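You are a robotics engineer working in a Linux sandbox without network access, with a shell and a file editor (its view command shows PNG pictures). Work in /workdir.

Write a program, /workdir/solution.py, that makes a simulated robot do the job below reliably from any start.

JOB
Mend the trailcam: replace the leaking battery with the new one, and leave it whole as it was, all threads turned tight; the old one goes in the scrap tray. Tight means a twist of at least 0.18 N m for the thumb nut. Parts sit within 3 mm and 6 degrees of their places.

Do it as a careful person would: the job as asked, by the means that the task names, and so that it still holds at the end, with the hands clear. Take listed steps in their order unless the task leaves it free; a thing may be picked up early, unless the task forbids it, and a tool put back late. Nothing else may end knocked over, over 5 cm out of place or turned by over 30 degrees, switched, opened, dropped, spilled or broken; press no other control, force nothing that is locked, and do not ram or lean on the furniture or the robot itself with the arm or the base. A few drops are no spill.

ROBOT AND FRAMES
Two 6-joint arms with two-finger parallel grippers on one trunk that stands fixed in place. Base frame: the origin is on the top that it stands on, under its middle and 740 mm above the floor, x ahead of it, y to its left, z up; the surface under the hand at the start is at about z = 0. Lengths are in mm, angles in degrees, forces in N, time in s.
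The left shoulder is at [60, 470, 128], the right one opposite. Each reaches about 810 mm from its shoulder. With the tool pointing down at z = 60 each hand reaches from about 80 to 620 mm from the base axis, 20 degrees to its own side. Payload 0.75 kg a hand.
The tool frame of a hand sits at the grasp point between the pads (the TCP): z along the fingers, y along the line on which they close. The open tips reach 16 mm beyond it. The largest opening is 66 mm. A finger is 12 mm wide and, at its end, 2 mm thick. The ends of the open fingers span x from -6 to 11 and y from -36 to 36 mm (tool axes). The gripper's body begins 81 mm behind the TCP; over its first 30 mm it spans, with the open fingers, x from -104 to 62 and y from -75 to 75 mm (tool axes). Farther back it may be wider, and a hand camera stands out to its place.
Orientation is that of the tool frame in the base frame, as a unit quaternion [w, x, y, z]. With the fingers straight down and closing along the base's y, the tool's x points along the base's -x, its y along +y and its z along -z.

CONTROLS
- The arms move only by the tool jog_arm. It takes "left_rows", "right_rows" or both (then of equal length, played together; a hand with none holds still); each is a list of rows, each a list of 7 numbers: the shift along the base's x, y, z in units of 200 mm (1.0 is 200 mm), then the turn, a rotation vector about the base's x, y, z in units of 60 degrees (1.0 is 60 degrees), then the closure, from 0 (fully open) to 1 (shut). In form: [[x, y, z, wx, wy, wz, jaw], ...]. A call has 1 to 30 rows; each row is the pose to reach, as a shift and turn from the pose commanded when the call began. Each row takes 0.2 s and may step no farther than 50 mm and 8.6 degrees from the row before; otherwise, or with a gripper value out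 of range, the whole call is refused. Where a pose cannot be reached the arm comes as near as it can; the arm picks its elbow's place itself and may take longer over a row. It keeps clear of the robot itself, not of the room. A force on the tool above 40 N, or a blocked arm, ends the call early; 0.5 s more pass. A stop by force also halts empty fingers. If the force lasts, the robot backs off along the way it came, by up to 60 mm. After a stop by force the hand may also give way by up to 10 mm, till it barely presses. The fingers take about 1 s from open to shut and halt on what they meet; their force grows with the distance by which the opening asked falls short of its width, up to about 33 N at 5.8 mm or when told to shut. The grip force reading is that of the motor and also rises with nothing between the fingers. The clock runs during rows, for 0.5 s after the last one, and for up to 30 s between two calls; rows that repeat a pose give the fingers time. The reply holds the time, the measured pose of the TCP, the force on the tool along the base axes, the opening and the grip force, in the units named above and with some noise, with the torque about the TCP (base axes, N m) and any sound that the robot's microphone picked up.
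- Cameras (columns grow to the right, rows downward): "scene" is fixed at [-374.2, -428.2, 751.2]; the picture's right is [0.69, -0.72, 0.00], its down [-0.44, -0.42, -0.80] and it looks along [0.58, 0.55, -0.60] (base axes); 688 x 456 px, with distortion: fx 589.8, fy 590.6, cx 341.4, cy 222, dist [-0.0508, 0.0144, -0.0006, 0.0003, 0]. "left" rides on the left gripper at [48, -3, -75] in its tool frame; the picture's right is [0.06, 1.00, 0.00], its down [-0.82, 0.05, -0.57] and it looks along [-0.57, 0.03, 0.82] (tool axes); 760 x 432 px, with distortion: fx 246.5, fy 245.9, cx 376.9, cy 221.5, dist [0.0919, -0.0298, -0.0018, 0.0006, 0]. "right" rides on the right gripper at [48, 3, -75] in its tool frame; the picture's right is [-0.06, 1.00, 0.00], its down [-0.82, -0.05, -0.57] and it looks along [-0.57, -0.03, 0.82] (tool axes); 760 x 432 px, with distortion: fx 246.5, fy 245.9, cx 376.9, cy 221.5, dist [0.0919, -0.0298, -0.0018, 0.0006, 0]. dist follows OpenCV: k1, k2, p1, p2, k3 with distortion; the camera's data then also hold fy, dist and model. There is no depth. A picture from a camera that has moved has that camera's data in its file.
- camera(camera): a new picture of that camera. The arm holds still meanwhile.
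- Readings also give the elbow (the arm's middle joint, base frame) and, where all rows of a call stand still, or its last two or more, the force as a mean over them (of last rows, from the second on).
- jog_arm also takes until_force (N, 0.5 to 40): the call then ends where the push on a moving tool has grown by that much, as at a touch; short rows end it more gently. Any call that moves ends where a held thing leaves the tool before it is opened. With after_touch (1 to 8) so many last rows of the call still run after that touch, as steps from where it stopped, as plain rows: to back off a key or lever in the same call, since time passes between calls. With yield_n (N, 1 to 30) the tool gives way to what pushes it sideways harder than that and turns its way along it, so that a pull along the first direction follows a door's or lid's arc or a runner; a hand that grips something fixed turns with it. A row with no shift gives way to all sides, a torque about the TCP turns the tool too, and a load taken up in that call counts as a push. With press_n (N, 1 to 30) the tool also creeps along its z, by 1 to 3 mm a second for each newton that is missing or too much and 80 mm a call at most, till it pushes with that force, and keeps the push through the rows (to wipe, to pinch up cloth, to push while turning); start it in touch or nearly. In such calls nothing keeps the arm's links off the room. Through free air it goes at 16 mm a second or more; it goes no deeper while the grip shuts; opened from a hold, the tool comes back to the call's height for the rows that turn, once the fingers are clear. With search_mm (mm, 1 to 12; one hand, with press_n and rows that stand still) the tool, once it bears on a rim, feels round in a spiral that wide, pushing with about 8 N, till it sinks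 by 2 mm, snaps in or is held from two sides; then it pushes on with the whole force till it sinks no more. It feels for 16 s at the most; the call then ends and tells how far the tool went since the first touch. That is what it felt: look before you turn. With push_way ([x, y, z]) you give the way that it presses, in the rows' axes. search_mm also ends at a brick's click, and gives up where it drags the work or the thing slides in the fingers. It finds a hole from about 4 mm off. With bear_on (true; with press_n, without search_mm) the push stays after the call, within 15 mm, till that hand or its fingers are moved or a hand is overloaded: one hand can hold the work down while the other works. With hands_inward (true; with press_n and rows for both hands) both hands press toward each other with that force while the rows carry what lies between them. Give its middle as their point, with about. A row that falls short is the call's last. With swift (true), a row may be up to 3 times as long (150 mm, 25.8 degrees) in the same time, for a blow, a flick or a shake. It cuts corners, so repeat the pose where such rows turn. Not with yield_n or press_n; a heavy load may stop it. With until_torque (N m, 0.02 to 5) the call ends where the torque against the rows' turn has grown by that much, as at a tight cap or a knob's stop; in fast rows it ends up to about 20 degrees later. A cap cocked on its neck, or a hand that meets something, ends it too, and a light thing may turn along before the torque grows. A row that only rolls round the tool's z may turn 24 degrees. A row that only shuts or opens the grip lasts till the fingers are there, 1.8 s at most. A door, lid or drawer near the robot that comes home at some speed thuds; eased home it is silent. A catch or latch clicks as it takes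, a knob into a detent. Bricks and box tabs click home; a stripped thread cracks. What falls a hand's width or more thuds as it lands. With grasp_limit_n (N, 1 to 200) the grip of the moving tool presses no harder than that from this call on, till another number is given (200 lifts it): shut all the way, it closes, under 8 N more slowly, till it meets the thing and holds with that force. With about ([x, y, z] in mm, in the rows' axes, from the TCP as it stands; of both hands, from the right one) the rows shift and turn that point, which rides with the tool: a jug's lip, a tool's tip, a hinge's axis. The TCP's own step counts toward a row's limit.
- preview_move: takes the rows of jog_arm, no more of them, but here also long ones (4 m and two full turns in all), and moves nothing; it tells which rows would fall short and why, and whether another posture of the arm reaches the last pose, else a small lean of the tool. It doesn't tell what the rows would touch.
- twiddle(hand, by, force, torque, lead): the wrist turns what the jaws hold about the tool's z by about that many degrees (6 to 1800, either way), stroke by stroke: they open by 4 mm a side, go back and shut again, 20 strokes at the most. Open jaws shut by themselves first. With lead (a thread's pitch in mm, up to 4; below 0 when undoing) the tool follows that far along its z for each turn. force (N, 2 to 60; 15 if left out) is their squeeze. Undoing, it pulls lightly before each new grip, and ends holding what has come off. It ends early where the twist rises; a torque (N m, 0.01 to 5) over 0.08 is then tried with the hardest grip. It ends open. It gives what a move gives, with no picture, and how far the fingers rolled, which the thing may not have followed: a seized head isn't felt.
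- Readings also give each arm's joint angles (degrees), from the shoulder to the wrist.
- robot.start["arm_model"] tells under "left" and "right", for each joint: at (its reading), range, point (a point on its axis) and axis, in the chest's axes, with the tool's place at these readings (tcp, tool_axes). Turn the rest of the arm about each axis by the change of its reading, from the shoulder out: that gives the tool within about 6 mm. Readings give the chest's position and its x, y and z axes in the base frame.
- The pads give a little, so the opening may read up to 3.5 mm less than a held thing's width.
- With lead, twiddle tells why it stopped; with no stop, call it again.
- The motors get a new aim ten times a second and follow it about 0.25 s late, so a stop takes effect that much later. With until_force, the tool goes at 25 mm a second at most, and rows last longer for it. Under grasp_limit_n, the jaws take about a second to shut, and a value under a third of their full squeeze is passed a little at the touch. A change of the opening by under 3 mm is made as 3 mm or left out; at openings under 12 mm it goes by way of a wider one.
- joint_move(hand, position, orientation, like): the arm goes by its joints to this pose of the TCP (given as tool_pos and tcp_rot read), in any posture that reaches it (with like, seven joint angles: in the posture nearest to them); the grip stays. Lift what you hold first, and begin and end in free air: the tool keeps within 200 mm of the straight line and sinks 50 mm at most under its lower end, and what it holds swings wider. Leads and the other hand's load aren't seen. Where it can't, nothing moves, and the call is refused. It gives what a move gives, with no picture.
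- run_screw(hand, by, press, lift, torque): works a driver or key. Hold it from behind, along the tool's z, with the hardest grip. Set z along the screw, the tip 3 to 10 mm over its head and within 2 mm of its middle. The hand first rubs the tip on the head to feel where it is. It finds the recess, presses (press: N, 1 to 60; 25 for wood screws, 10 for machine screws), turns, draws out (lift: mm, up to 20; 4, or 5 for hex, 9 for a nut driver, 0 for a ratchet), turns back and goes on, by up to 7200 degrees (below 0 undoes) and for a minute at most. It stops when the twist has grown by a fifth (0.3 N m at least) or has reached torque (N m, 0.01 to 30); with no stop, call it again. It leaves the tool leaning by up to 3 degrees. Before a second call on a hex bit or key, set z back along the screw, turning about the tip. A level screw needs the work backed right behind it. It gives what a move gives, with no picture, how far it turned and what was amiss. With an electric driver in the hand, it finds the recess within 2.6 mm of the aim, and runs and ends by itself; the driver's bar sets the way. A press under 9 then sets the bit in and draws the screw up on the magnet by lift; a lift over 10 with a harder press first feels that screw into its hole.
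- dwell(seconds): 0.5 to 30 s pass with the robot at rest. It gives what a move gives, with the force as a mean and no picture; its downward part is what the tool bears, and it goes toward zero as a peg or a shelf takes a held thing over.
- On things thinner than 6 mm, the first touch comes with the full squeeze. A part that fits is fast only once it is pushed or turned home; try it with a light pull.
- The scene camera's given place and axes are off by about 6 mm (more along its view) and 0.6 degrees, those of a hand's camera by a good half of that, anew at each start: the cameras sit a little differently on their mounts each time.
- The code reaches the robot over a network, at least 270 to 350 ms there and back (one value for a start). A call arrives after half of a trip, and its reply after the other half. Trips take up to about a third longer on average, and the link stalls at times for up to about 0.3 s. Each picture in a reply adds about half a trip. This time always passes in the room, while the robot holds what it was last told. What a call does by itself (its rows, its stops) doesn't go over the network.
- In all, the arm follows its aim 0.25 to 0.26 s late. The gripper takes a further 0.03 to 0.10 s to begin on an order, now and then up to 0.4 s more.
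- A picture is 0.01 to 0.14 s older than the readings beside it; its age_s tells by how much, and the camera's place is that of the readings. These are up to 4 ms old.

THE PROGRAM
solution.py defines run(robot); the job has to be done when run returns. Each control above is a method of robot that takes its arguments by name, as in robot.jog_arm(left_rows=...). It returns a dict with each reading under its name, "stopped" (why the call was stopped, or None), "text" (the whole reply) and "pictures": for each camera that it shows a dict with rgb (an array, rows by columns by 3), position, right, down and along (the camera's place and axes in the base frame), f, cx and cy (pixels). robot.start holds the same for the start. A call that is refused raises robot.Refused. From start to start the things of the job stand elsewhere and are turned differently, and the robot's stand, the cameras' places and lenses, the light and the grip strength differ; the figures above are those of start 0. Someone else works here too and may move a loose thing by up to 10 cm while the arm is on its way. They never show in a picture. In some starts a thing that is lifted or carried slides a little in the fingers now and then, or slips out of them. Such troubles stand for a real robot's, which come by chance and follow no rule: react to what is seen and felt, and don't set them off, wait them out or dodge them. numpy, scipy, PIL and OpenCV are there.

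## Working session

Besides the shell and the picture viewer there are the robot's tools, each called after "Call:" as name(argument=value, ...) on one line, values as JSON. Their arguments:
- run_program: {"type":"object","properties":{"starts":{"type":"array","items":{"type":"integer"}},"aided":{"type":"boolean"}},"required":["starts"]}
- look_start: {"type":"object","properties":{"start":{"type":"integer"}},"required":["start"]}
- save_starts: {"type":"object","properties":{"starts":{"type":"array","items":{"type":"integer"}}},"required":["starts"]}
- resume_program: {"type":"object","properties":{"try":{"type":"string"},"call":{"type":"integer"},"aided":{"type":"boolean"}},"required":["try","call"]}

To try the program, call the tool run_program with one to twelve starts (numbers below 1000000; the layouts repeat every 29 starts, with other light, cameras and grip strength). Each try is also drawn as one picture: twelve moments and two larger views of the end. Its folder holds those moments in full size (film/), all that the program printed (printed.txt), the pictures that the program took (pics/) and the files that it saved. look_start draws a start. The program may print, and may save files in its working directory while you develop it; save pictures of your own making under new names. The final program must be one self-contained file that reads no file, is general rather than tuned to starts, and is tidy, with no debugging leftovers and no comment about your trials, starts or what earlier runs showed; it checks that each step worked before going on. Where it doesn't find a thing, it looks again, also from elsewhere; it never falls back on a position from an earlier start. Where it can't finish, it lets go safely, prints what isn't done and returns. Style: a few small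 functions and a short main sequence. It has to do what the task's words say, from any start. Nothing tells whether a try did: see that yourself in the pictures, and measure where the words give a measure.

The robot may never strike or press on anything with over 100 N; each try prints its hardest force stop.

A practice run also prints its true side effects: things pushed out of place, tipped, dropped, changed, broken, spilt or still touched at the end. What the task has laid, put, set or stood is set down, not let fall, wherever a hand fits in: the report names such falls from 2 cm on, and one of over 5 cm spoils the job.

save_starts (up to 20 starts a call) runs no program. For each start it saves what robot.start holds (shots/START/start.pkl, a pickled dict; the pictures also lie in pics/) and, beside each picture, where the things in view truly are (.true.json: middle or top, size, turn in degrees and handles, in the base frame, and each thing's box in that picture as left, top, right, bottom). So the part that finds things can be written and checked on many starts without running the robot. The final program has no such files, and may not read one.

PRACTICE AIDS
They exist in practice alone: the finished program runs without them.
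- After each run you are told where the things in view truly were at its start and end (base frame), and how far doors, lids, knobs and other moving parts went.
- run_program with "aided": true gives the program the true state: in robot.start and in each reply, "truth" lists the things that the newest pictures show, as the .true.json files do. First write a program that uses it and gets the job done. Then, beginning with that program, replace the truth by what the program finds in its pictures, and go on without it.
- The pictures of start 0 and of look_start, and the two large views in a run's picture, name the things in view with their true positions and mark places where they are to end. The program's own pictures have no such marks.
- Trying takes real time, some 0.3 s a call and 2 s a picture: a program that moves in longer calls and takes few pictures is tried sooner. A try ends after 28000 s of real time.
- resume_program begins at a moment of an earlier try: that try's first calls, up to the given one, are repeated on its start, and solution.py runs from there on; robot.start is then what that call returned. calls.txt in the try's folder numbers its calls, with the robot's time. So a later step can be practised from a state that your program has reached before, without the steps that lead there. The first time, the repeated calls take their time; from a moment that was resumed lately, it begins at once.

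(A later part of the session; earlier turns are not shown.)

```bash
cd /workdir/runs; sed -n "1721,1850p" 013_start1/out.txt | cut -c1-250 | grep -v "^      T ('top\|^      T ('cam"
```

```text
      # check_hold thumb nut [-0.43 -0.11 -0.68] [ 0.16  0.12 -0.  ]
694 fit/insert/settle/move t=1365.0 l p=[287.4, 60.4, 198.9] j7=152.7 F=[-4.6, 8.1, -6.1] Tz=0.0 gap=25.1/33.0 
      T ('thumb nut', '[289.0, 64.0, 191.0]', 136.0, 0)
      # move to [286.4  63.4 201.7] err [-0.6  0.8 -0.3] dq [ 0.06 -0.    0.05 -0.2   0.23  0.14] press None
695 fit/insert/settle/move t=1366.6 l p=[287.7, 59.9, 198.8] j7=152.9 F=[-3.9, 7.3, -6.0] Tz=0.01 gap=25.1/33.1 
      T ('thumb nut', '[290.0, 63.0, 191.0]', 136.0, 0)
      # move to [286.5  63.4 201.4] err [-0.4  0.2 -0.1] dq [-0.06  0.07 -0.09  0.08  0.22 -0.13] press None
      # settle bias [ 0.04  0.01 -0.1  -0.05 -0.12 -0.07] slack [0.17 0.57 0.31 0.05 0.26 0.32]
696 fit/insert/lower/move t=1368.6 l p=[288.8, 58.8, 198.1] j7=152.8 F=[1.0, -1.6, 1.0] Tz=-0.01 gap=25.1/33.1 
      T ('thumb nut', '[291.0, 62.0, 190.0]', 136.0, 0)
      # move to [286.4  63.4 198.3] err [ 0.8 -0.8  2.3] dq [ 0.03 -0.11 -0.27  0.01 -0.09 -0.05] press 0.0
697 fit/insert/lower/move t=1370.6 l p=[288.9, 59.1, 194.1] j7=152.9 F=[-1.2, 2.6, -2.7] Tz=-0.04 gap=25.1/33.0 
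      T ('thumb nut', '[291.0, 63.0, 186.0]', 136.0, 0)
      # move to [286.4  63.4 197.6] err [ 0.8 -0.5 -1. ] dq [ 0.04  0.02  0.16  0.06 -0.39 -0.2 ] press 2.4
698 fit/insert/lower/move t=1372.6 l p=[288.9, 58.3, 194.0] j7=152.5 F=[4.3, -8.3, 4.7] Tz=-0.01 gap=25.1/33.4 
      T ('thumb nut', '[291.0, 61.0, 186.0]', 135.0, 1)
      # move to [286.4  63.4 193.6] err [ 0.8 -1.3  2.9] dq [ 0.03 -0.21 -0.23 -0.04 -0.28  0.27] press 0.0
699 fit/insert/lower/move t=1374.6 l p=[288.7, 58.7, 194.0] j7=153.0 F=[0.0, 0.9, 0.5] Tz=-0.01 gap=25.1/32.9 
      T ('thumb nut', '[291.0, 62.0, 186.0]', 136.0, 1)
      # move to [286.4  63.4 193.5] err [ 0.7 -0.9  3. ] dq [-0.   -0.19 -0.27  0.05 -0.11 -0.24] press 3.3
      # lower left 10.8
700 fit/insert/move t=1376.2 l p=[288.4, 58.9, 197.1] j7=153.0 F=[0.7, -1.4, 0.0] Tz=0.0 gap=25.1/33.6 
      T ('thumb nut', '[290.0, 62.0, 189.0]', 136.0, 0)
      # move to [287.1  62.5 199.5] err [-0.3  0.2  0.1] dq [-0.01  0.02 -0.05 -0.03  0.14 -0.  ] press 0
701 fit/insert/settle/move t=1377.9 l p=[288.4, 60.3, 197.0] j7=152.9 F=[1.7, -2.7, -1.0] Tz=0.04 gap=25.1/33.2 
      T ('thumb nut', '[290.0, 63.0, 189.0]', 136.0, 0)
      # move to [286.4  64.4 199.5] err [ 0.3 -0.3  0. ] dq [-0.    0.   -0.01  0.05 -0.12 -0.08] press None
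702 fit/insert/settle/move t=1379.6 l p=[288.4, 60.9, 197.1] j7=152.8 F=[1.4, -2.3, 0.5] Tz=-0.02 gap=25.1/32.7 
      T ('thumb nut', '[290.0, 64.0, 189.0]', 136.0, 0)
      # move to [286.4  64.4 199.5] err [0.3 0.3 0.1] dq [ 0.   -0.01 -0.01  0.12  0.03 -0.07] press None
      # settle bias [ 0.04  0.01 -0.1  -0.05 -0.09 -0.05] slack [0.17 0.57 0.31 0.05 0.28 0.33]
703 fit/insert/lower/move t=1381.6 l p=[288.5, 59.7, 194.7] j7=152.8 F=[4.4, -9.3, 4.4] Tz=0.03 gap=25.1/32.8 
      T ('thumb nut', '[290.0, 63.0, 187.0]', 136.0, 0)
      # move to [286.4  64.4 196.6] err [ 0.4 -0.9  0.6] dq [ 0.05 -0.   -0.1  -0.14 -0.19 -0.03] press 0.0
704 fit/insert/lower/move t=1383.6 l p=[288.6, 59.4, 193.2] j7=152.8 F=[3.9, -7.4, 3.7] Tz=0.01 gap=25.1/33.0 
      T ('thumb nut', '[290.0, 63.0, 185.0]', 136.0, 0)
      # move to [286.4  64.4 194.2] err [ 0.5 -1.2  1.5] dq [ 0.04  0.07 -0.39 -0.14  0.02 -0.04] press 0.0
705 fit/insert/lower/move t=1385.6 l p=[288.4, 60.2, 192.6] j7=152.8 F=[4.1, -6.4, 6.3] Tz=-0.03 gap=25.1/33.0 
      T ('thumb nut', '[290.0, 63.0, 184.0]', 136.0, 0)
      # move to [286.4  64.4 192.7] err [ 0.3 -0.4  2.4] dq [ 0.07 -0.11 -0.28 -0.14  0.1  -0.01] press 1.3
706 fit/insert/lower/move t=1387.6 l p=[288.2, 60.8, 187.8] j7=152.8 F=[-5.7, 9.8, -9.7] Tz=0.04 gap=25.1/32.8 
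      # move to [286.4  64.4 192.1] err [ 0.1  0.2 -1.8] dq [ 0.03  0.04  0.27 -0.02 -0.22 -0.05] press 3.8
707 fit/insert/lower/move t=1389.7 l p=[288.3, 60.4, 187.8] j7=152.8 F=[4.7, -7.6, 6.7] Tz=0.02 gap=25.1/32.6 
      # move to [286.4  64.4 187.3] err [ 0.2 -0.2  3. ] dq [ 0.05  0.02 -0.6  -0.1   0.53 -0.03] press 0.2
708 fit/insert/lower/move t=1391.7 l p=[288.4, 60.4, 187.8] j7=152.8 F=[4.3, -9.3, 10.8] Tz=-0.01 gap=25.1/32.8 
      # move to [286.4  64.4 187.3] err [ 0.3 -0.2  3. ] dq [ 0.04 -0.14 -0.35 -0.03  0.23 -0.05] press 3.7
      # lower left 4.6
709 fit/screw_on/move t=1393.3 l p=[288.4, 60.5, 187.8] j7=152.8 F=[-1.3, 0.3, 1.2] Tz=0.0 gap=25.1/32.9 
      # move to [286.8  64.2 190.3] err [-0.   0.1 -0. ] dq [-0.01 -0.1   0.16  0.03 -0.17 -0.01] press 4
710 fit/screw_on/roll t=1398.3 l p=[287.7, 60.4, 187.1] j7=-146.6 F=[0.2, -2.7, 1.7] Tz=0.08 gap=25.1/32.7 
      T ('thumb nut', '[290.0, 64.0, 179.0]', -165.0, 0)
711 fit/screw_on/comes_up/move t=1399.9 l p=[287.7, 60.4, 187.2] j7=-146.6 F=[-5.7, 10.2, -19.3] Tz=-0.02 gap=25.1/33.1 
      # move to [286.   64.2 192.6] err [ 0.  -0.  -2.9] dq [-0.   -0.    0.56 -0.   -0.55  0.  ] press -6
712 fit/screw_on/comes_up/move t=1401.5 l p=[287.7, 60.4, 187.1] j7=-146.7 F=[3.5, -7.8, 5.2] Tz=0.04 gap=25.1/33.2 
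      # move to [286.   64.2 189.6] err [-0. -0. -0.] dq [ 0.03 -0.06  0.1  -0.08 -0.12  0.15] press 0
713 fit/screw_on/regrip/open t=1402.7 l p=[288.2, 60.6, 187.1] j7=-146.7 F=[1.6, -4.1, 0.0] Tz=-0.03 gap=38.1/0.2 
714 fit/screw_on/regrip/roll t=1406.5 l p=[287.9, 60.3, 187.5] j7=152.5 F=[0.7, -3.1, 0.9] Tz=0.0 gap=38.1/0.1 
715 fit/screw_on/regrip/settle/move t=1408.1 l p=[287.8, 59.9, 185.1] j7=152.9 F=[0.8, -1.2, 1.9] Tz=0.03 gap=38.1/0.1 
      # move to [286.3  63.8 186. ] err [-0.1 -0.   1.6] dq [ 0.07 -0.31  0.18 -0.19 -0.27 -0.02] press None
716 fit/screw_on/regrip/settle/move t=1409.7 l p=[289.0, 59.6, 184.0] j7=152.8 F=[1.8, -3.7, 1.1] Tz=0.0 gap=38.1/0.0 
      # move to [286.3  63.8 186. ] err [ 1.1 -0.3  0.5] dq [ 0.07  0.12 -0.28  0.07  0.08  0.14] press None
717 fit/screw_on/regrip/settle/move t=1411.3 l p=[287.6, 60.0, 184.0] j7=153.0 F=[-1.9, 3.3, -2.3] Tz=0.01 gap=38.1/0.1 
      # move to [286.3  63.8 186.5] err [-0.3  0.1  0. ] dq [ 0.01 -0.03  0.04 -0.1   0.02 -0.08] press None
      # settle bias [ 0.02  0.07 -0.07  0.01 -0.04 -0.04] slack [0.18 0.6  0.22 0.06 0.2  0.33]
718 fit/screw_on/regrip/close_on/shut t=1413.0 l p=[288.0, 59.9, 184.1] j7=152.9 F=[2.9, -6.1, 1.8] Tz=-0.02 gap=25.4/19.7 
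719 fit/screw_on/roll t=1418.3 l p=[288.1, 60.1, 183.3] j7=-146.9 F=[2.4, -3.3, 0.0] Tz=0.03 gap=25.4/19.4 
      T ('thumb nut', '[290.0, 64.0, 178.0]', -104.0, 0)
720 fit/screw_on/regrip/open t=1419.5 l p=[288.4, 60.2, 183.4] j7=-147.1 F=[2.5, -3.3, 1.8] Tz=0.01 gap=38.4/0.1 
721 fit/screw_on/regrip/roll t=1423.4 l p=[288.2, 60.2, 183.7] j7=152.5 F=[-3.7, 6.1, -4.7] Tz=-0.02 gap=38.4/0.1 
722 fit/screw_on/regrip/settle/move t=1425.0 l p=[289.2, 59.4, 183.1] j7=152.8 F=[6.3, -10.3, 4.1] Tz=0.01 gap=38.4/0.0 
      # move to [286.3  63.8 186. ] err [ 1.3 -0.5 -0.4] dq [ 0.11  0.07 -0.03 -0.01 -0.26  0.02] press None
723 fit/screw_on/regrip/settle/move t=1426.6 l p=[287.8, 59.4, 183.1] j7=152.6 F=[-0.9, 0.9, -2.0] Tz=0.03 gap=38.4/0.1 
      # move to [286.3  63.8 185.6] err [-0.1 -0.6  0. ] dq [-0.01  0.05 -0.08 -0.08 -0.02  0.06] press None
      # settle bias [-0.01  0.05 -0.06  0.04  0.04 -0.07] slack [0.21 0.62 0.23 0.04 0.15 0.32]
724 fit/screw_on/regrip/close_on/shut t=1428.2 l p=[288.3, 59.6, 183.2] j7=152.6 F=[5.5, -10.4, 4.3] Tz=0.01 gap=25.4/18.8 
725 fit/screw_on/roll t=1433.2 l p=[288.4, 59.9, 182.4] j7=-146.7 F=[1.9, -5.7, 1.1] Tz=-0.01 gap=25.4/19.2 
      T ('thumb nut', '[290.0, 64.0, 177.0]', -44.0, 0)
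726 fit/screw_on/regrip/open t=1434.4 l p=[288.6, 60.1, 182.4] j7=-146.9 F=[5.0, -11.1, 3.9] Tz=0.02 gap=38.4/0.0 
727 fit/screw_on/regrip/roll t=1438.3 l p=[288.2, 60.0, 182.4] j7=152.3 F=[-1.2, 0.8, -2.6] Tz=0.04 gap=38.4/0.1 
728 fit/screw_on/regrip/settle/move t=1439.9 l p=[287.6, 59.8, 182.8] j7=153.1 F=[5.0, -8.7, 3.0] Tz=0.02 gap=38.4/0.0 
      # move to [286.3  63.8 186. ] err [-0.3 -0.1 -0.7] dq [-0.04  0.11 -0.03  0.    0.07 -0.3 ] press None
      # settle bias [-0.01  0.05 -0.05  0.04  0.02  0.02] slack [0.21 0.62 0.22 0.04 0.14 0.26]
729 fit/screw_on/regrip/close_on/shut t=1441.3 l p=[287.9, 60.1, 182.7] j7=153.1 F=[-0.4, -0.1, 0.2] Tz=0.0 gap=25.4/19.9 
730 fit/screw_on/roll t=1446.7 l p=[288.1, 59.9, 182.2] j7=-146.8 F=[0.9, -1.3, 0.4] Tz=0.06 gap=25.4/19.6 
      T ('thumb nut', '[290.0, 64.0, 176.0]', 16.0, 0)
731 fit/screw_on/regrip/open t=1447.9 l p=[288.4, 60.1, 182.3] j7=-146.8 F=[0.0, 0.2, -2.0] Tz=-0.03 gap=38.4/0.1 
732 fit/screw_on/regrip/roll t=1451.7 l p=[288.0, 60.5, 182.7] j7=152.2 F=[2.3, -5.1, 1.1] Tz=0.0 gap=38.4/0.1 
733 fit/screw_on/regrip/settle/move t=1453.3 l p=[288.6, 59.9, 183.0] j7=152.8 F=[3.2, -6.8, 1.5] Tz=0.01 gap=38.4/0.1 
      # move to [286.3  63.8 186. ] err [ 0.7 -0.  -0.5] dq [-0.    0.05  0.02  0.18 -0.12  0.06] press None
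      # settle bias [-0.01  0.05 -0.06 -0.01  0.02  0.  ] slack [0.21 0.62 0.23 0.08 0.14 0.28]
734 fit/screw_on/regrip/close_on/shut t=1455.0 l p=[288.1, 59.6, 183.1] j7=152.8 F=[3.5, -7.1, 0.5] Tz=0.01 gap=25.4/18.7 
735 fit/screw_on/roll t=1460.0 l p=[288.7, 59.9, 182.2] j7=-146.8 F=[2.7, -5.9, 0.0] Tz=0.05 gap=25.4/18.6 
      T ('thumb nut', '[290.0, 64.0, 176.0]', 77.0, 0)
736 fit/screw_on/regrip/open t=1461.2 l p=[288.9, 60.1, 182.3] j7=-146.9 F=[2.5, -3.3, 0.3] Tz=0.02 gap=38.4/0.1 
737 fit/screw_on/regrip/roll t=1465.0 l p=[288.1, 60.0, 183.2] j7=152.5 F=[3.4, -6.5, 3.2] Tz=-0.04 gap=38.4/0.1 
738 fit/screw_on/regrip/settle/move t=1466.6 l p=[288.0, 59.9, 183.3] j7=152.8 F=[1.8, -3.2, 0.7] Tz=-0.02 gap=38.4/0.1 
      # move to [286.3  63.8 186. ] err [ 0.1 -0.  -0.2] dq [-0.01  0.04 -0.03  0.03  0.02  0.06] press None
      # settle bias [-0.01  0.05 -0.06 -0.02  0.02 -0.01] slack [0.21 0.62 0.23 0.09 0.14 0.29]
739 fit/screw_on/regrip/close_on/shut t=1468.2 l p=[288.1, 60.0, 183.3] j7=152.9 F=[7.4, -12.8, 7.5] Tz=0.02 gap=25.4/19.0 
740 fit/screw_on/roll t=1473.2 l p=[288.0, 60.1, 182.4] j7=-146.7 F=[2.6, -5.2, 0.4] Tz=0.05 gap=25.4/19.3 
      T ('thumb nut', '[290.0, 64.0, 175.0]', 137.0, 0)
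741 fit/screw_on/regrip/open t=1474.4 l p=[288.3, 60.3, 182.5] j7=-146.8 F=[2.3, -3.7, -0.8] Tz=0.03 gap=38.4/0.0 
742 fit/screw_on/regrip/roll t=1478.2 l p=[288.1, 59.9, 183.7] j7=152.1 F=[3.8, -6.3, 1.5] Tz=0.02 gap=38.4/0.1 
743 fit/screw_on/regrip/settle/move t=1479.8 l p=[288.3, 60.0, 183.8] j7=153.0 F=[5.8, -10.5, 4.1] Tz=0.0 gap=38.4/0.0 
      # move to [286.3  63.8 186. ] err [0.4 0.1 0.3] dq [ 0.02 -0.03 -0.01  0.07 -0.04 -0.08] press None
      # settle bias [-0.01  0.05 -0.06 -0.02  0.02  0.01] slack [0.21 0.62 0.23 0.09 0.14 0.27]
744 fit/screw_on/regrip/close_on/shut t=1481.3 l p=[288.2, 60.0, 183.8] j7=153.0 F=[4.4, -7.1, 2.8] Tz=-0.02 gap=25.4/19.7 
745 fit/screw_on/roll t=1486.3 l p=[288.1, 60.2, 183.1] j7=-146.8 F=[2.4, -3.1, 0.2] Tz=0.0 gap=25.4/19.5 
      T ('thumb nut', '[290.0, 64.0, 174.0]', -163.0, 0)
746 fit/screw_on/regrip/open t=1487.5 l p=[288.4, 60.4, 183.2] j7=-147.1 F=[1.1, -3.0, 0.9] Tz=0.01 gap=38.4/0.2 
747 fit/screw_on/regrip/roll t=1491.3 l p=[288.2, 60.5, 183.5] j7=152.5 F=[-0.5, 0.6, -2.5] Tz=0.02 gap=38.4/0.0 
748 fit/screw_on/regrip/settle/move t=1492.9 l p=[288.2, 60.5, 183.6] j7=152.8 F=[-2.5, 5.3, -3.4] Tz=-0.04 gap=38.4/0.0 
      # move to [286.3  63.8 186. ] err [0.3 0.6 0.1] dq [ 0.05 -0.05  0.06  0.04  0.02 -0.04] press None
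      # settle bias [-0.03  0.05 -0.08 -0.02  0.02  0.02] slack [0.22 0.62 0.24 0.09 0.14 0.27]
749 fit/screw_on/regrip/close_on/shut t=1494.3 l p=[288.3, 60.2, 183.8] j7=153.0 F=[5.3, -9.9, 5.0] Tz=0.0 gap=25.4/19.0 
750 fit/screw_on/roll t=1496.4 l p=[282.4, 60.4, 183.4] j7=61.0 F=[-3.5, 3.7, 0.6] Tz=-0.27 gap=25.1/16.8 {'stopped': 'stopped in row 7 (left hand): the torque grew by the amount asked; the commanded pose is now the measured one', 'stopped in row 7 (
      T ('thumb nut', '[290.0, 64.0, 174.0]', 105.0, 0)
751 fit/screw_on/move t=1498.0 l p=[282.4, 60.3, 183.5] j7=61.5 F=[-7.0, 10.2, -11.5] Tz=-0.21 gap=24.8/20.0 
      # move to [280.8  64.2 185.9] err [ 0.  -0.1  0.1] dq [-0.01  0.02 -0.05  0.    0.03 -0.46] press 0
752 fit/screw_on/regrip/open t=1499.2 l p=[286.9, 58.9, 184.2] j7=62.4 F=[2.8, -5.9, -2.1] Tz=-0.02 gap=37.8/0.0 
753 fit/screw_on/regrip/roll t=1500.2 l p=[287.2, 59.0, 184.6] j7=62.7 F=[2.0, -2.2, -4.5] Tz=-0.02 gap=37.8/0.0 
754 fit/screw_on/regrip/settle/move t=1501.9 l p=[293.7, 61.0, 186.2] j7=64.3 F=[0.3, 0.0, -3.0] Tz=0.0 gap=37.8/0.0 
      # move to [286.3  63.8 186. ] err [5.8 1.  2.6] dq [ 0.72 -0.26 -0.1  -0.1  -0.52 -1.44] press None
755 fit/screw_on/regrip/settle/move t=1503.5 l p=[292.3, 60.1, 186.9] j7=64.1 F=[-2.3, 3.2, -5.1] Tz=0.0 gap=37.8/0.0 
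      # move to [286.3  63.8 186. ] err [4.4 0.1 3.3] dq [ 0.41 -0.24 -0.26  0.16 -0.39 -1.29] press None
756 fit/screw_on/regrip/settle/move t=1505.2 l p=[291.1, 59.1, 187.1] j7=64.0 F=[2.3, -6.2, 0.6] Tz=0.0 gap=37.8/0.0 
      # move to [286.3  63.8 186. ] err [ 3.2 -0.9  3.5] dq [ 0.24 -0.26 -0.27  0.11 -0.46 -1.23] press None
757 fit/screw_on/regrip/settle/move t=1506.8 l p=[288.2, 59.8, 185.2] j7=63.8 F=[-0.9, 1.8, -3.4] Tz=0.02 gap=37.8/0.0 
      # move to [286.3  63.8 186. ] err [ 0.3 -0.1  1.7] dq [-0.01 -0.19 -0.02  0.07 -0.11 -0.9 ] press None
758 fit/screw_on/regrip/settle/move t=1508.4 l p=[288.9, 59.3, 186.3] j7=63.5 F=[1.1, -0.8, -2.1] Tz=-0.05 gap=37.8/0.0 
```

```bash
cd /workdir/runs; grep -n "# feel\|# lower\|PRINT\|# tighten\|# likeness\|# check_hold\|# survey\|# hover\|# spot\|cpu" 013_start8/out.txt | cut -c1-200; cd ../dev; python3 slides.py '013_*'
```

```text
92:      # spot scrap tray True [ 93.4 254.9   0. ] yaw 9.0 z [0. 0. 1.]
104:      # spot new battery True [ 162.4 -156.6    0. ] yaw 0.0 z [0. 0. 1.]
105:      # survey left [153.4  75.    0. ] yaw 91.0 z [0. 0. 1.] [ 0.    0.    2.02  1.1  -0.05 -0.   -0.47 -0.72 -0.01  4.95 -1.78  1.31 -0.35 -0.02 -0.11 -0.02 -0.24  0.02]
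234:      # check_hold thumb nut [-1.4  -0.03 -0.03] [ 0.06 -0.17 -0.25]
253:      # lower left 0.1
413:      # check_hold thumb nut [-1.87 -0.1  -0.63] [ 0.02  0.33 -0.11]
428:      # lower left 0.3
477:      # check_hold cover [ 0.31 -0.02 -0.04] [ 0.03 -0.09  0.05]
493:      # lower left 2.1
540:      # check_hold contact bar [-1.41 -0.05  0.05] [0.04 0.2  0.12]
551:      # lower left 6.5
594:      # spot scrap tray True [112.1 265.2   0. ] yaw -55.0 z [0. 0. 1.]
606:      # spot scrap tray True [ 94.2 259.2   0. ] yaw 8.5 z [0. 0. 1.]
612:      # spot scrap tray True [ 93.7 255.7   0. ] yaw 8.0 z [0. 0. 1.]
614:      # hover left scrap tray [ 94.5 253.6  -4.3] yaw 108.5 z [0. 0. 1.]
622:      # check_hold leaking battery [ 0.23  0.12 -1.3 ] [-0.07 -0.03  0.03]
634:      # lower left 4.0
646:      # spot scrap tray True [ 93.8 254.8   0. ] yaw 8.0 z [0. 0. 1.]
648:      # hover left new battery None
722:      # survey right [153.4  75.    0. ] yaw 91.0 z [0. 0. 1.] [19.    2.61  3.09 -0.33  0.5   0.74  0.   -0.42 -0.44  0.34 -0.48 -1.52  0.32  0.01 -0.03 -0.01  0.19 -0.02]
731:      # spot new battery True [ 160.4 -156.1    0. ] yaw 0.0 z [0. 0. 1.]
733:      # hover right new battery [ 161.  -156.4   -0.6] yaw -100.0 z [0. 0. 1.]
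737:      # likeness new battery 0.85
758:      # check_hold new battery [ 1.    0.34 -0.51] [0.12 0.18 0.11]
772:      # check_hold new battery [ 0.86  0.19 -3.62] [0.12 0.56 0.11]
787:      # lower left 0.1
805:      # spot new battery True [260.  -25.5   0. ] yaw 180.0 z [0. 0. 1.]
807:      # hover left new battery [259.7 -25.4  -0.6] yaw 180.0 z [0. 0. 1.]
811:      # likeness new battery 0.85
820:PRINT fit new battery: the fingers came down on something
830:      # spot new battery True [259.7 -25.3   0. ] yaw 180.0 z [0. 0. 1.]
832:      # hover left new battery [259.5 -25.3  -0.7] yaw 180.0 z [0. 0. 1.]
836:      # likeness new battery 0.83
879:      # check_hold new battery [-2.13 -0.07 -0.53] [0.14 0.58 0.01]
896:      # check_hold new battery [-1.88  0.05 -0.16] [0.28 0.6  0.01]
960:      # lower left -0.5
984:      # lower left 2.3
987:      # feel new battery rise 0
998:      # spot contact bar True [237.8 668.6   0. ] yaw -90.0 z [0. 0. 1.]
1000:      # hover left contact bar [237.3 668.3   0.9] yaw -90.1 z [0. 0. 1.]
1005:      # likeness contact bar 0.89
1032:      # check_hold contact bar [-0.15 -0.05 -0.4 ] [-0.41  1.02  0.24]
1049:      # check_hold contact bar [ 0.36  0.03 -2.34] [-0.39 -0.42  0.09]
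1079:      # lower left 1.7
1099:      # lower left 2.1
1102:      # feel contact bar rise 0
1112:      # spot cover True [358.6  41.3   0. ] yaw 30.0 z [0. 0. 1.]
1114:      # hover left cover [358.2  41.4   0.9] yaw 29.8 z [0. 0. 1.]
1118:      # likeness cover 0.84
1142:      # check_hold cover [-0.18 -0.05 -0.54] [-0.03 -0.39  0.  ]
1159:      # check_hold cover [-0.65 -0.13 -0.66] [-0.06 -0.66  0.01]
1204:      # lower left 0.5
1222:      # lower left 2.1
1225:      # feel cover rise 0
1236:      # spot thumb nut True [262.  258.4   0. ] yaw 0.0 z [0. 0. 1.]
1238:      # hover left thumb nut [261.6 258.4   0.1] yaw -0.2 z [0. 0. 1.]
1242:      # likeness thumb nut 0.91
1263:      # check_hold thumb nut [-0.18  0.15  0.26] [-0.01  0.05  0.22]
1281:      # check_hold thumb nut [ 0.42 -0.04  0.78] [-0.01  0.12  0.22]
1299:      # lower left 5.9
1407:      # tighten twist 0.33 friction 0.07
1413:PRINT fit thumb nut: row 1 steps farther than a row can; nothing moved
1416:PRINT fit thumb nut: row 1 steps farther than a row can; nothing moved
1419:PRINT fit thumb nut: row 1 steps farther than a row can; nothing moved
1422:PRINT fit thumb nut: row 1 steps farther than a row can; nothing moved
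1425:PRINT fit thumb nut: row 1 steps farther than a row can; nothing moved
1426:PRINT Stopped, as the thumb nut could not be handled. Not done: fit thumb nut, fit thumb nut
1431:PRINT ve
1450:cpu 10.5
013_start1
   226 remove/take/lift/move slide new battery [  0.4  -1.1 -35.8] tilt 0->0 z 205.9
   227 remove/put_aside/set_down/travel/move slide new battery [ 0.4 -1.1 -8.6] tilt 0->0 z 214.5
   577 fit/insert/lower/move slide contact bar [-0.7  0.3  4.5] tilt 0->0 z 167.2
013_start8
   233 remove/take/lift/move slide thumb nut [ -0.3   0.4 -38.4] tilt 0->0 z 210.4
   234 remove/put_aside/set_down/travel/move slide thumb nut [ 0.   0.7 -8.9] tilt 0->0 z 219.3
   237 remove/put_aside/set_down/travel/move slide leaflet [  3.7   3.5 154.7] tilt 0->0 z 53.1
```

```bash
cd /workdir/dev; sed -n "583,598p;811,830p" ../runs/013_start1/out.txt | cut -c1-220 | head -16; sed -n "800,850p" ../runs/013_start8/out.txt | cut -c1-220; python3 see.py 013_start1 'tag=scrap' c=2 o=a; python3 see.py 013_start8 'tag=scrap' c=2 o=b; ls ../pics
```

```text
      T ('leaking battery', '[259.0, 359.0, 219.0]', -28.0, 1)
      # move to [255.  358.7 248.5] err [-0.8 -1.3 -0.8] dq [-0.36 -0.1   0.23 -0.04 -0.24 -0.14] press None
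256 scrap/hover/travel/move t=544.9 l p=[259.8, 358.0, 149.2] j7=4.0 F=[3.1, -1.2, -3.2] Tz=-0.03 gap=24.8/32.7 
      T ('leaking battery', '[259.0, 360.0, 124.0]', -28.0, 1)
      # move to [255.  358.7 153.5] err [ 0.4  1.2 -1.5] dq [ 0.29  0.14  0.19  0.01 -0.18  0.3 ] press None
257 scrap/hover/look PICTURE left
      # sightings scrap tray 0.66 [278. 364.] 32; 0.25 [287. 536.] 73
      # spot scrap tray True [278.3 364.    0. ] yaw -147.5 z [0. 0. 1.]
258 scrap/hover/travel/move t=547.3 l p=[265.6, 371.8, 151.2] j7=0.1 F=[0.4, -0.7, -1.0] Tz=-0.05 gap=24.8/32.9 
      T ('leaking battery', '[265.0, 374.0, 126.0]', -28.0, 1)
      # move to [260.6 373.2 153.5] err [0.4 0.1 0.6] dq [ 0.08 -0.12 -0.02 -0.02 -0.08  0.21] press None
259 scrap/hover/look PICTURE left
      # sightings scrap tray 0.61 [275. 365.] 38; 0.25 [290. 539.] 68
      # spot scrap tray True [275.  365.2   0. ] yaw -142.5 z [0. 0. 1.]
      # fit share 0.62 n 220 x [-2.41  3.73  0.5  -0.01  0.01 -5.19]
      # hover left scrap tray [275.  365.2   0. ] yaw 152.5 z [0. 0. 1.]
      # move to [240.1 -26.5 211.5] err [-0.1  0.8  6.8] dq [-0.05 -0.75  0.03  0.21 -0.11  0.04] press None
340 hand_over/pick_up/hover/travel/move t=744.8 l p=[225.3, -24.1, 152.2] j7=71.2 F=[-1.9, 4.0, -5.2] Tz=0.08 gap=65.8/0.1 
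      # move to [240.1 -26.5 153.5] err [-0.7  0.9 -3. ] dq [-0.   -0.13  0.81 -0.1  -0.45 -0.03] press None
341 fit/hand_over/pick_up/hover/look PICTURE left
      # sightings new battery 0.86 [260. -26.] 0; 0.68 [251. 213.] 0; 0.38 [191.  59.] 0
      # spot new battery True [260.  -25.5   0. ] yaw 180.0 z [0. 0. 1.]
      # fit share 0.79 n 136 x [ 0.41 -0.08 -0.56  0.    0.15  0.  ]
      # hover left new battery [259.7 -25.4  -0.6] yaw 180.0 z [0. 0. 1.]
342 fit/hand_over/pick_up/travel/move t=747.5 l p=[246.6, -26.2, 82.5] j7=68.9 F=[3.2, -6.2, 3.3] Tz=-0.03 gap=65.8/0.0 
      # move to [259.7 -25.4  77.9] err [ 1.3 -1.1  3. ] dq [ 0.09 -0.13 -0.35 -0.    0.03  0.15] press None
343 fit/hand_over/pick_up/look PICTURE left
      # likeness new battery 0.85
344 fit/hand_over/pick_up/grasp/open t=749.5 l p=[246.7, -26.7, 82.3] j7=68.9 F=[5.1, -10.6, 2.2] Tz=0.0 gap=45.7/0.1 
345 hand_over/pick_up/grasp/settle/move t=751.2 l p=[245.6, -23.4, 74.6] j7=69.3 F=[-4.7, 8.9, -3.4] Tz=0.03 gap=45.7/0.1 
      # move to [259.7 -25.4  72.9] err [0.3 1.8 0.1] dq [ 0.13 -0.35  0.61 -0.07 -0.22 -0.25] press None
346 hand_over/pick_up/grasp/settle/move t=753.0 l p=[244.9, -25.2, 74.0] j7=68.9 F=[-1.0, 2.0, -1.8] Tz=0.04 gap=45.7/0.1 
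      # move to [259.7 -25.4  73. ] err [-0.5 -0.1 -0.6] dq [-0.07 -0.07  0.25  0.04 -0.27 -0.09] press None
      # settle bias [ 0.04  0.28 -0.66  0.    0.53 -0.02] slack [0.11 0.63 0.29 0.11 0.12 0.12]
347 fit/hand_over/pick_up/grasp/move t=755.2 l p=[245.5, -24.8, 60.2] j7=68.8 F=[-6.3, 15.2, -1.9] Tz=0.04 gap=45.7/0.1 
      # move to [259.7 -25.4  52.9] err [0.1 0.4 5.7] dq [ 0.07 -0.47 -0.26 -0.1   0.62  0.27] press None
PRINT fit new battery: the fingers came down on something
348 recover/open t=756.7 l p=[246.4, -25.3, 60.2] j7=68.8 F=[2.6, -6.9, 3.6] Tz=0.01 gap=50.8/0.1 
349 recover/move t=761.3 l p=[245.9, -24.2, 117.2] j7=68.8 F=[2.7, -7.1, 1.3] Tz=-0.02 gap=50.8/0.1 
      # move to [260.7 -25.5 118.7] err [-0.5  0.7 -3.1] dq [ 0.01 -0.    0.59 -0.07 -0.39 -0.01] press 0
350 recover/reset_aim t=762.4 l p=[245.9, -24.3, 117.2] j7=68.8 F=[-1.9, 3.0, -1.6] Tz=0.05 gap=50.8/0.1 
351 fit/take/pick_up/open t=763.8 l p=[245.8, -24.3, 117.4] j7=68.8 F=[-1.0, 3.3, -2.6] Tz=0.08 gap=65.8/0.1 
352 take/pick_up/hover/travel/move t=765.7 l p=[226.1, -24.4, 151.2] j7=71.3 F=[3.9, -9.0, 0.4] Tz=0.0 gap=65.8/0.1 
      # move to [240.  -25.5 153.5] err [ 0.2 -0.4 -4. ] dq [-0.02  0.48 -0.09  0.08  0.01 -0.12] press None
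353 fit/take/pick_up/hover/look PICTURE left
      # sightings new battery 0.84 [260. -25.] 0; 0.67 [248. 214.] 0; 0.38 [191.  64.] 0
      # spot new battery True [259.7 -25.3   0. ] yaw 180.0 z [0. 0. 1.]
      # fit share 0.81 n 136 x [ 0.38 -0.01 -0.67 -0.    0.17  0.  ]
      # hover left new battery [259.5 -25.3  -0.7] yaw 180.0 z [0. 0. 1.]
354 fit/take/pick_up/travel/move t=768.4 l p=[246.8, -24.1, 83.4] j7=68.9 F=[-0.6, 1.5, 0.9] Tz=-0.01 gap=65.8/0.1 
      # move to [259.5 -25.3  77.8] err [1.7 0.9 4. ] dq [ 0.2  -0.27 -0.29  0.02  0.48  0.29] press None
355 fit/take/pick_up/look PICTURE left
      # likeness new battery 0.83
356 fit/take/pick_up/grasp/open t=770.2 l p=[246.6, -25.0, 83.0] j7=69.0 F=[-2.8, 6.0, -1.5] Tz=0.02 gap=45.7/0.1 
357 take/pick_up/grasp/settle/move t=771.9 l p=[246.8, -25.0, 74.4] j7=69.0 F=[0.6, -1.5, 0.0] Tz=-0.02 gap=45.7/0.0 
      # move to [259.5 -25.3  72.8] err [1.7 0.1 0. ] dq [ 0.19 -0.03  0.05 -0.04 -0.21  0.19] press None
358 take/pick_up/grasp/settle/move t=773.6 l p=[244.2, -24.5, 75.4] j7=68.9 F=[-4.3, 9.1, -1.2] Tz=-0.03 gap=45.7/0.0 
      # move to [259.5 -25.3  72.8] err [-1.   0.6  0.8] dq [-0.03  0.01 -0.16 -0.12  0.46 -0.07] press None
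359 take/pick_up/grasp/settle/move t=775.3 l p=[245.7, -26.2, 77.6] j7=68.9 F=[1.3, -2.7, 1.3] Tz=-0.04 gap=45.7/0.1 
      # move to [259.5 -25.3  73.6] err [ 0.5 -1.2  2.3] dq [-0.02 -0.07 -0.33  0.07  0.07  0.03] press None
360 take/pick_up/grasp/settle/move t=777.0 l p=[246.4, -25.5, 74.3] j7=69.2 F=[0.7, 0.0, -0.1] Tz=-0.04 gap=45.7/0.1 
      # move to [259.5 -25.3  72.8] err [ 1.3 -0.5 -0.1] dq [ 0.1   0.23 -0.39  0.04  0.17 -0.17] press None
361 take/pick_up/grasp/settle/move t=778.8 l p=[245.9, -25.8, 77.4] j7=69.1 F=[0.7, 1.0, 1.1] Tz=-0.07 gap=45.7/0.1 
      # move to [259.5 -25.3  72.7] err [ 0.8 -0.7  3. ] dq [ 0.02 -0.01 -0.56  0.09  0.42 -0.09] press None
362 take/pick_up/grasp/settle/move t=780.5 l p=[246.1, -26.0, 74.1] j7=69.2 F=[-2.1, 6.4, -2.6] Tz=0.04 gap=45.7/0.0 
      # move to [259.5 -25.3  72.8] err [ 1.  -1.  -0.3] dq [ 0.08  0.14 -0.2  -0.04 -0.15 -0.04] press None
363 take/pick_up/grasp/settle/move t=782.1 l p=[245.9, -25.8, 74.4] j7=69.0 F=[-0.5, 0.8, -2.4] Tz=0.0 gap=45.7/0.1 
a.png
b.png
leaf4.png
m0.png
m12.png
m18.png
m24.png
m6.png
```

View /workdir/pics/a.png

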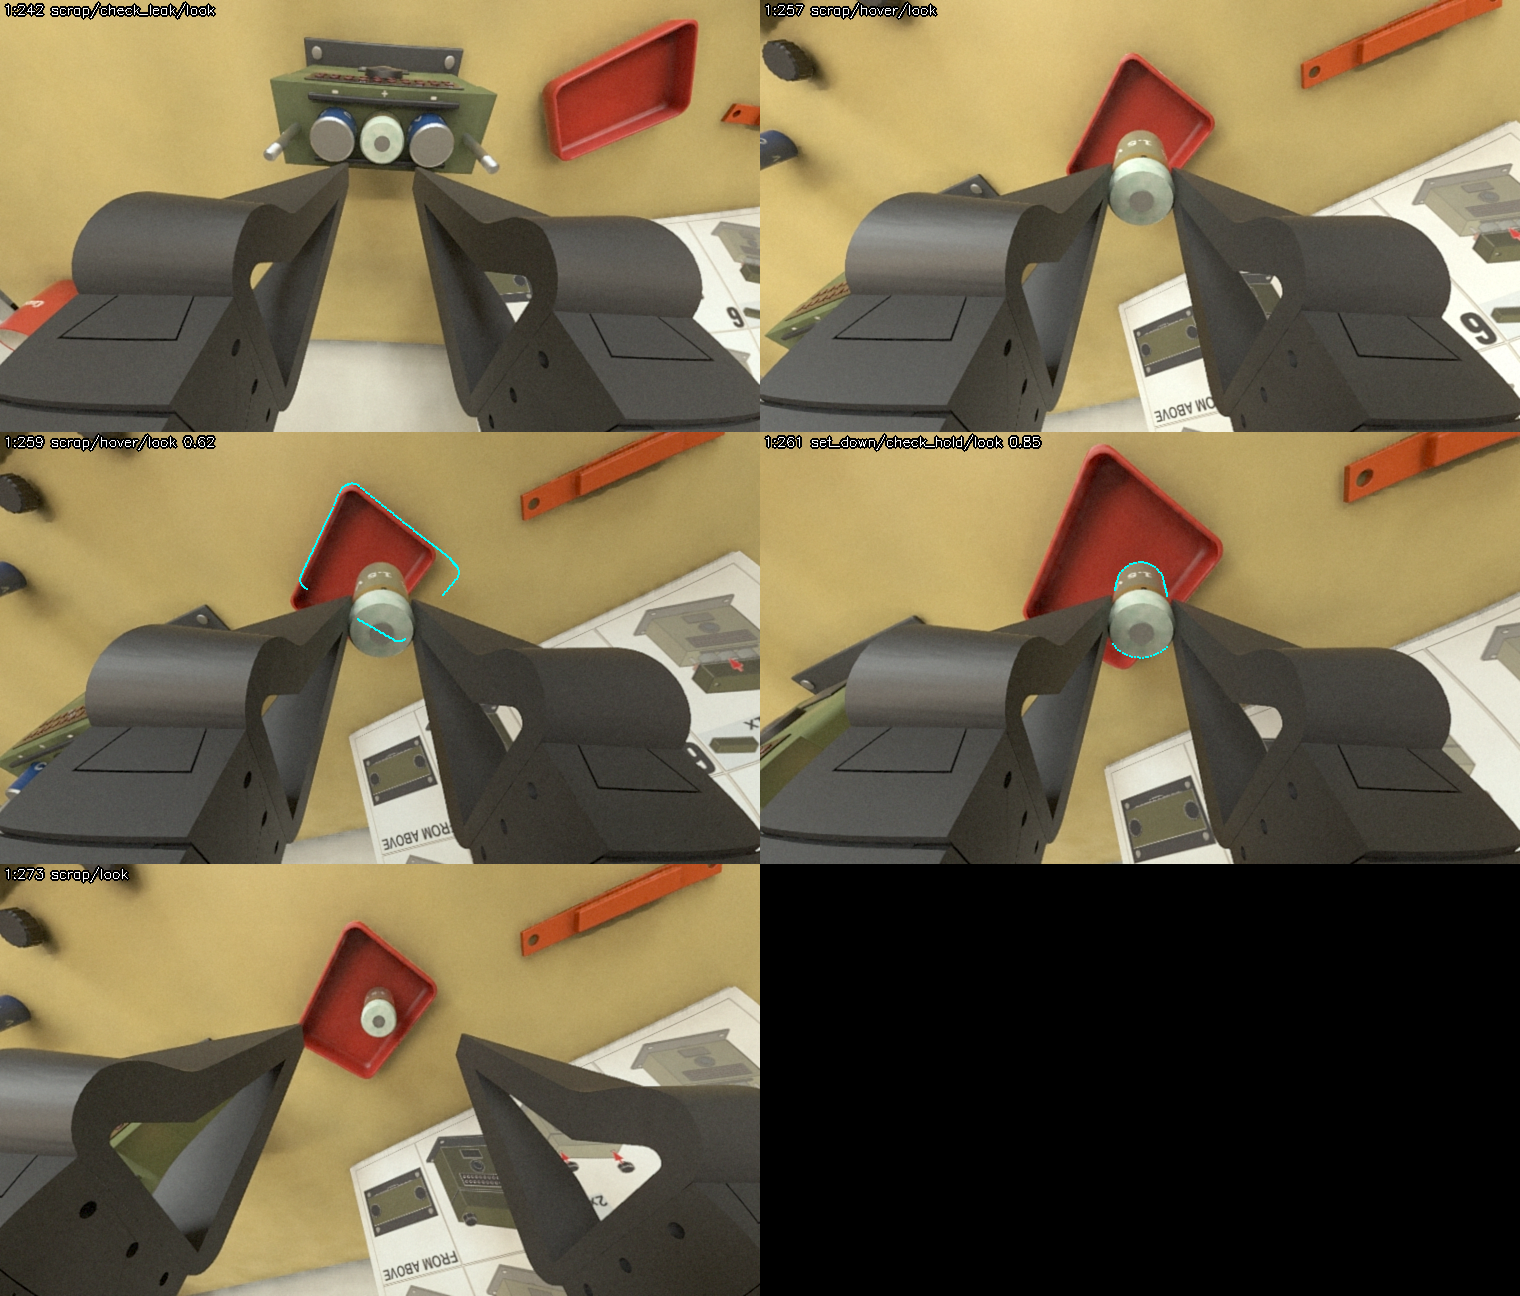

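View /workdir/pics/b.png

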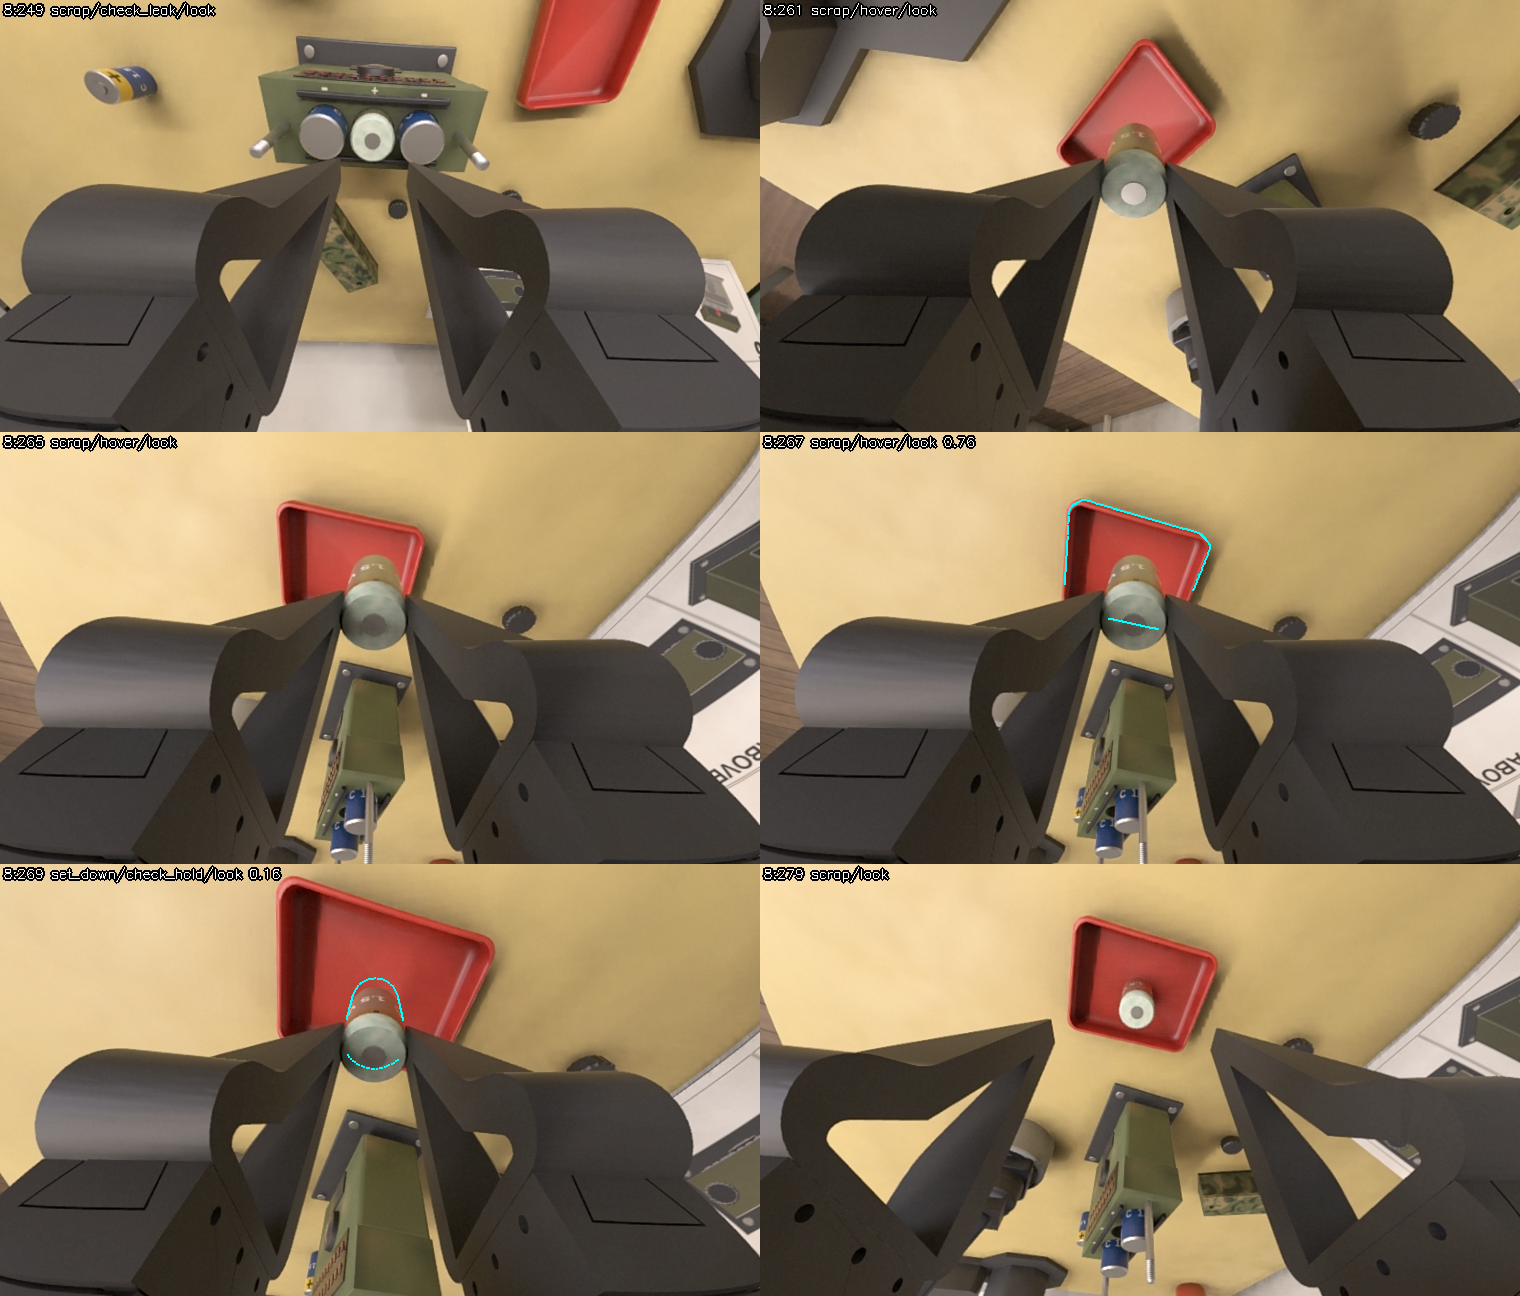

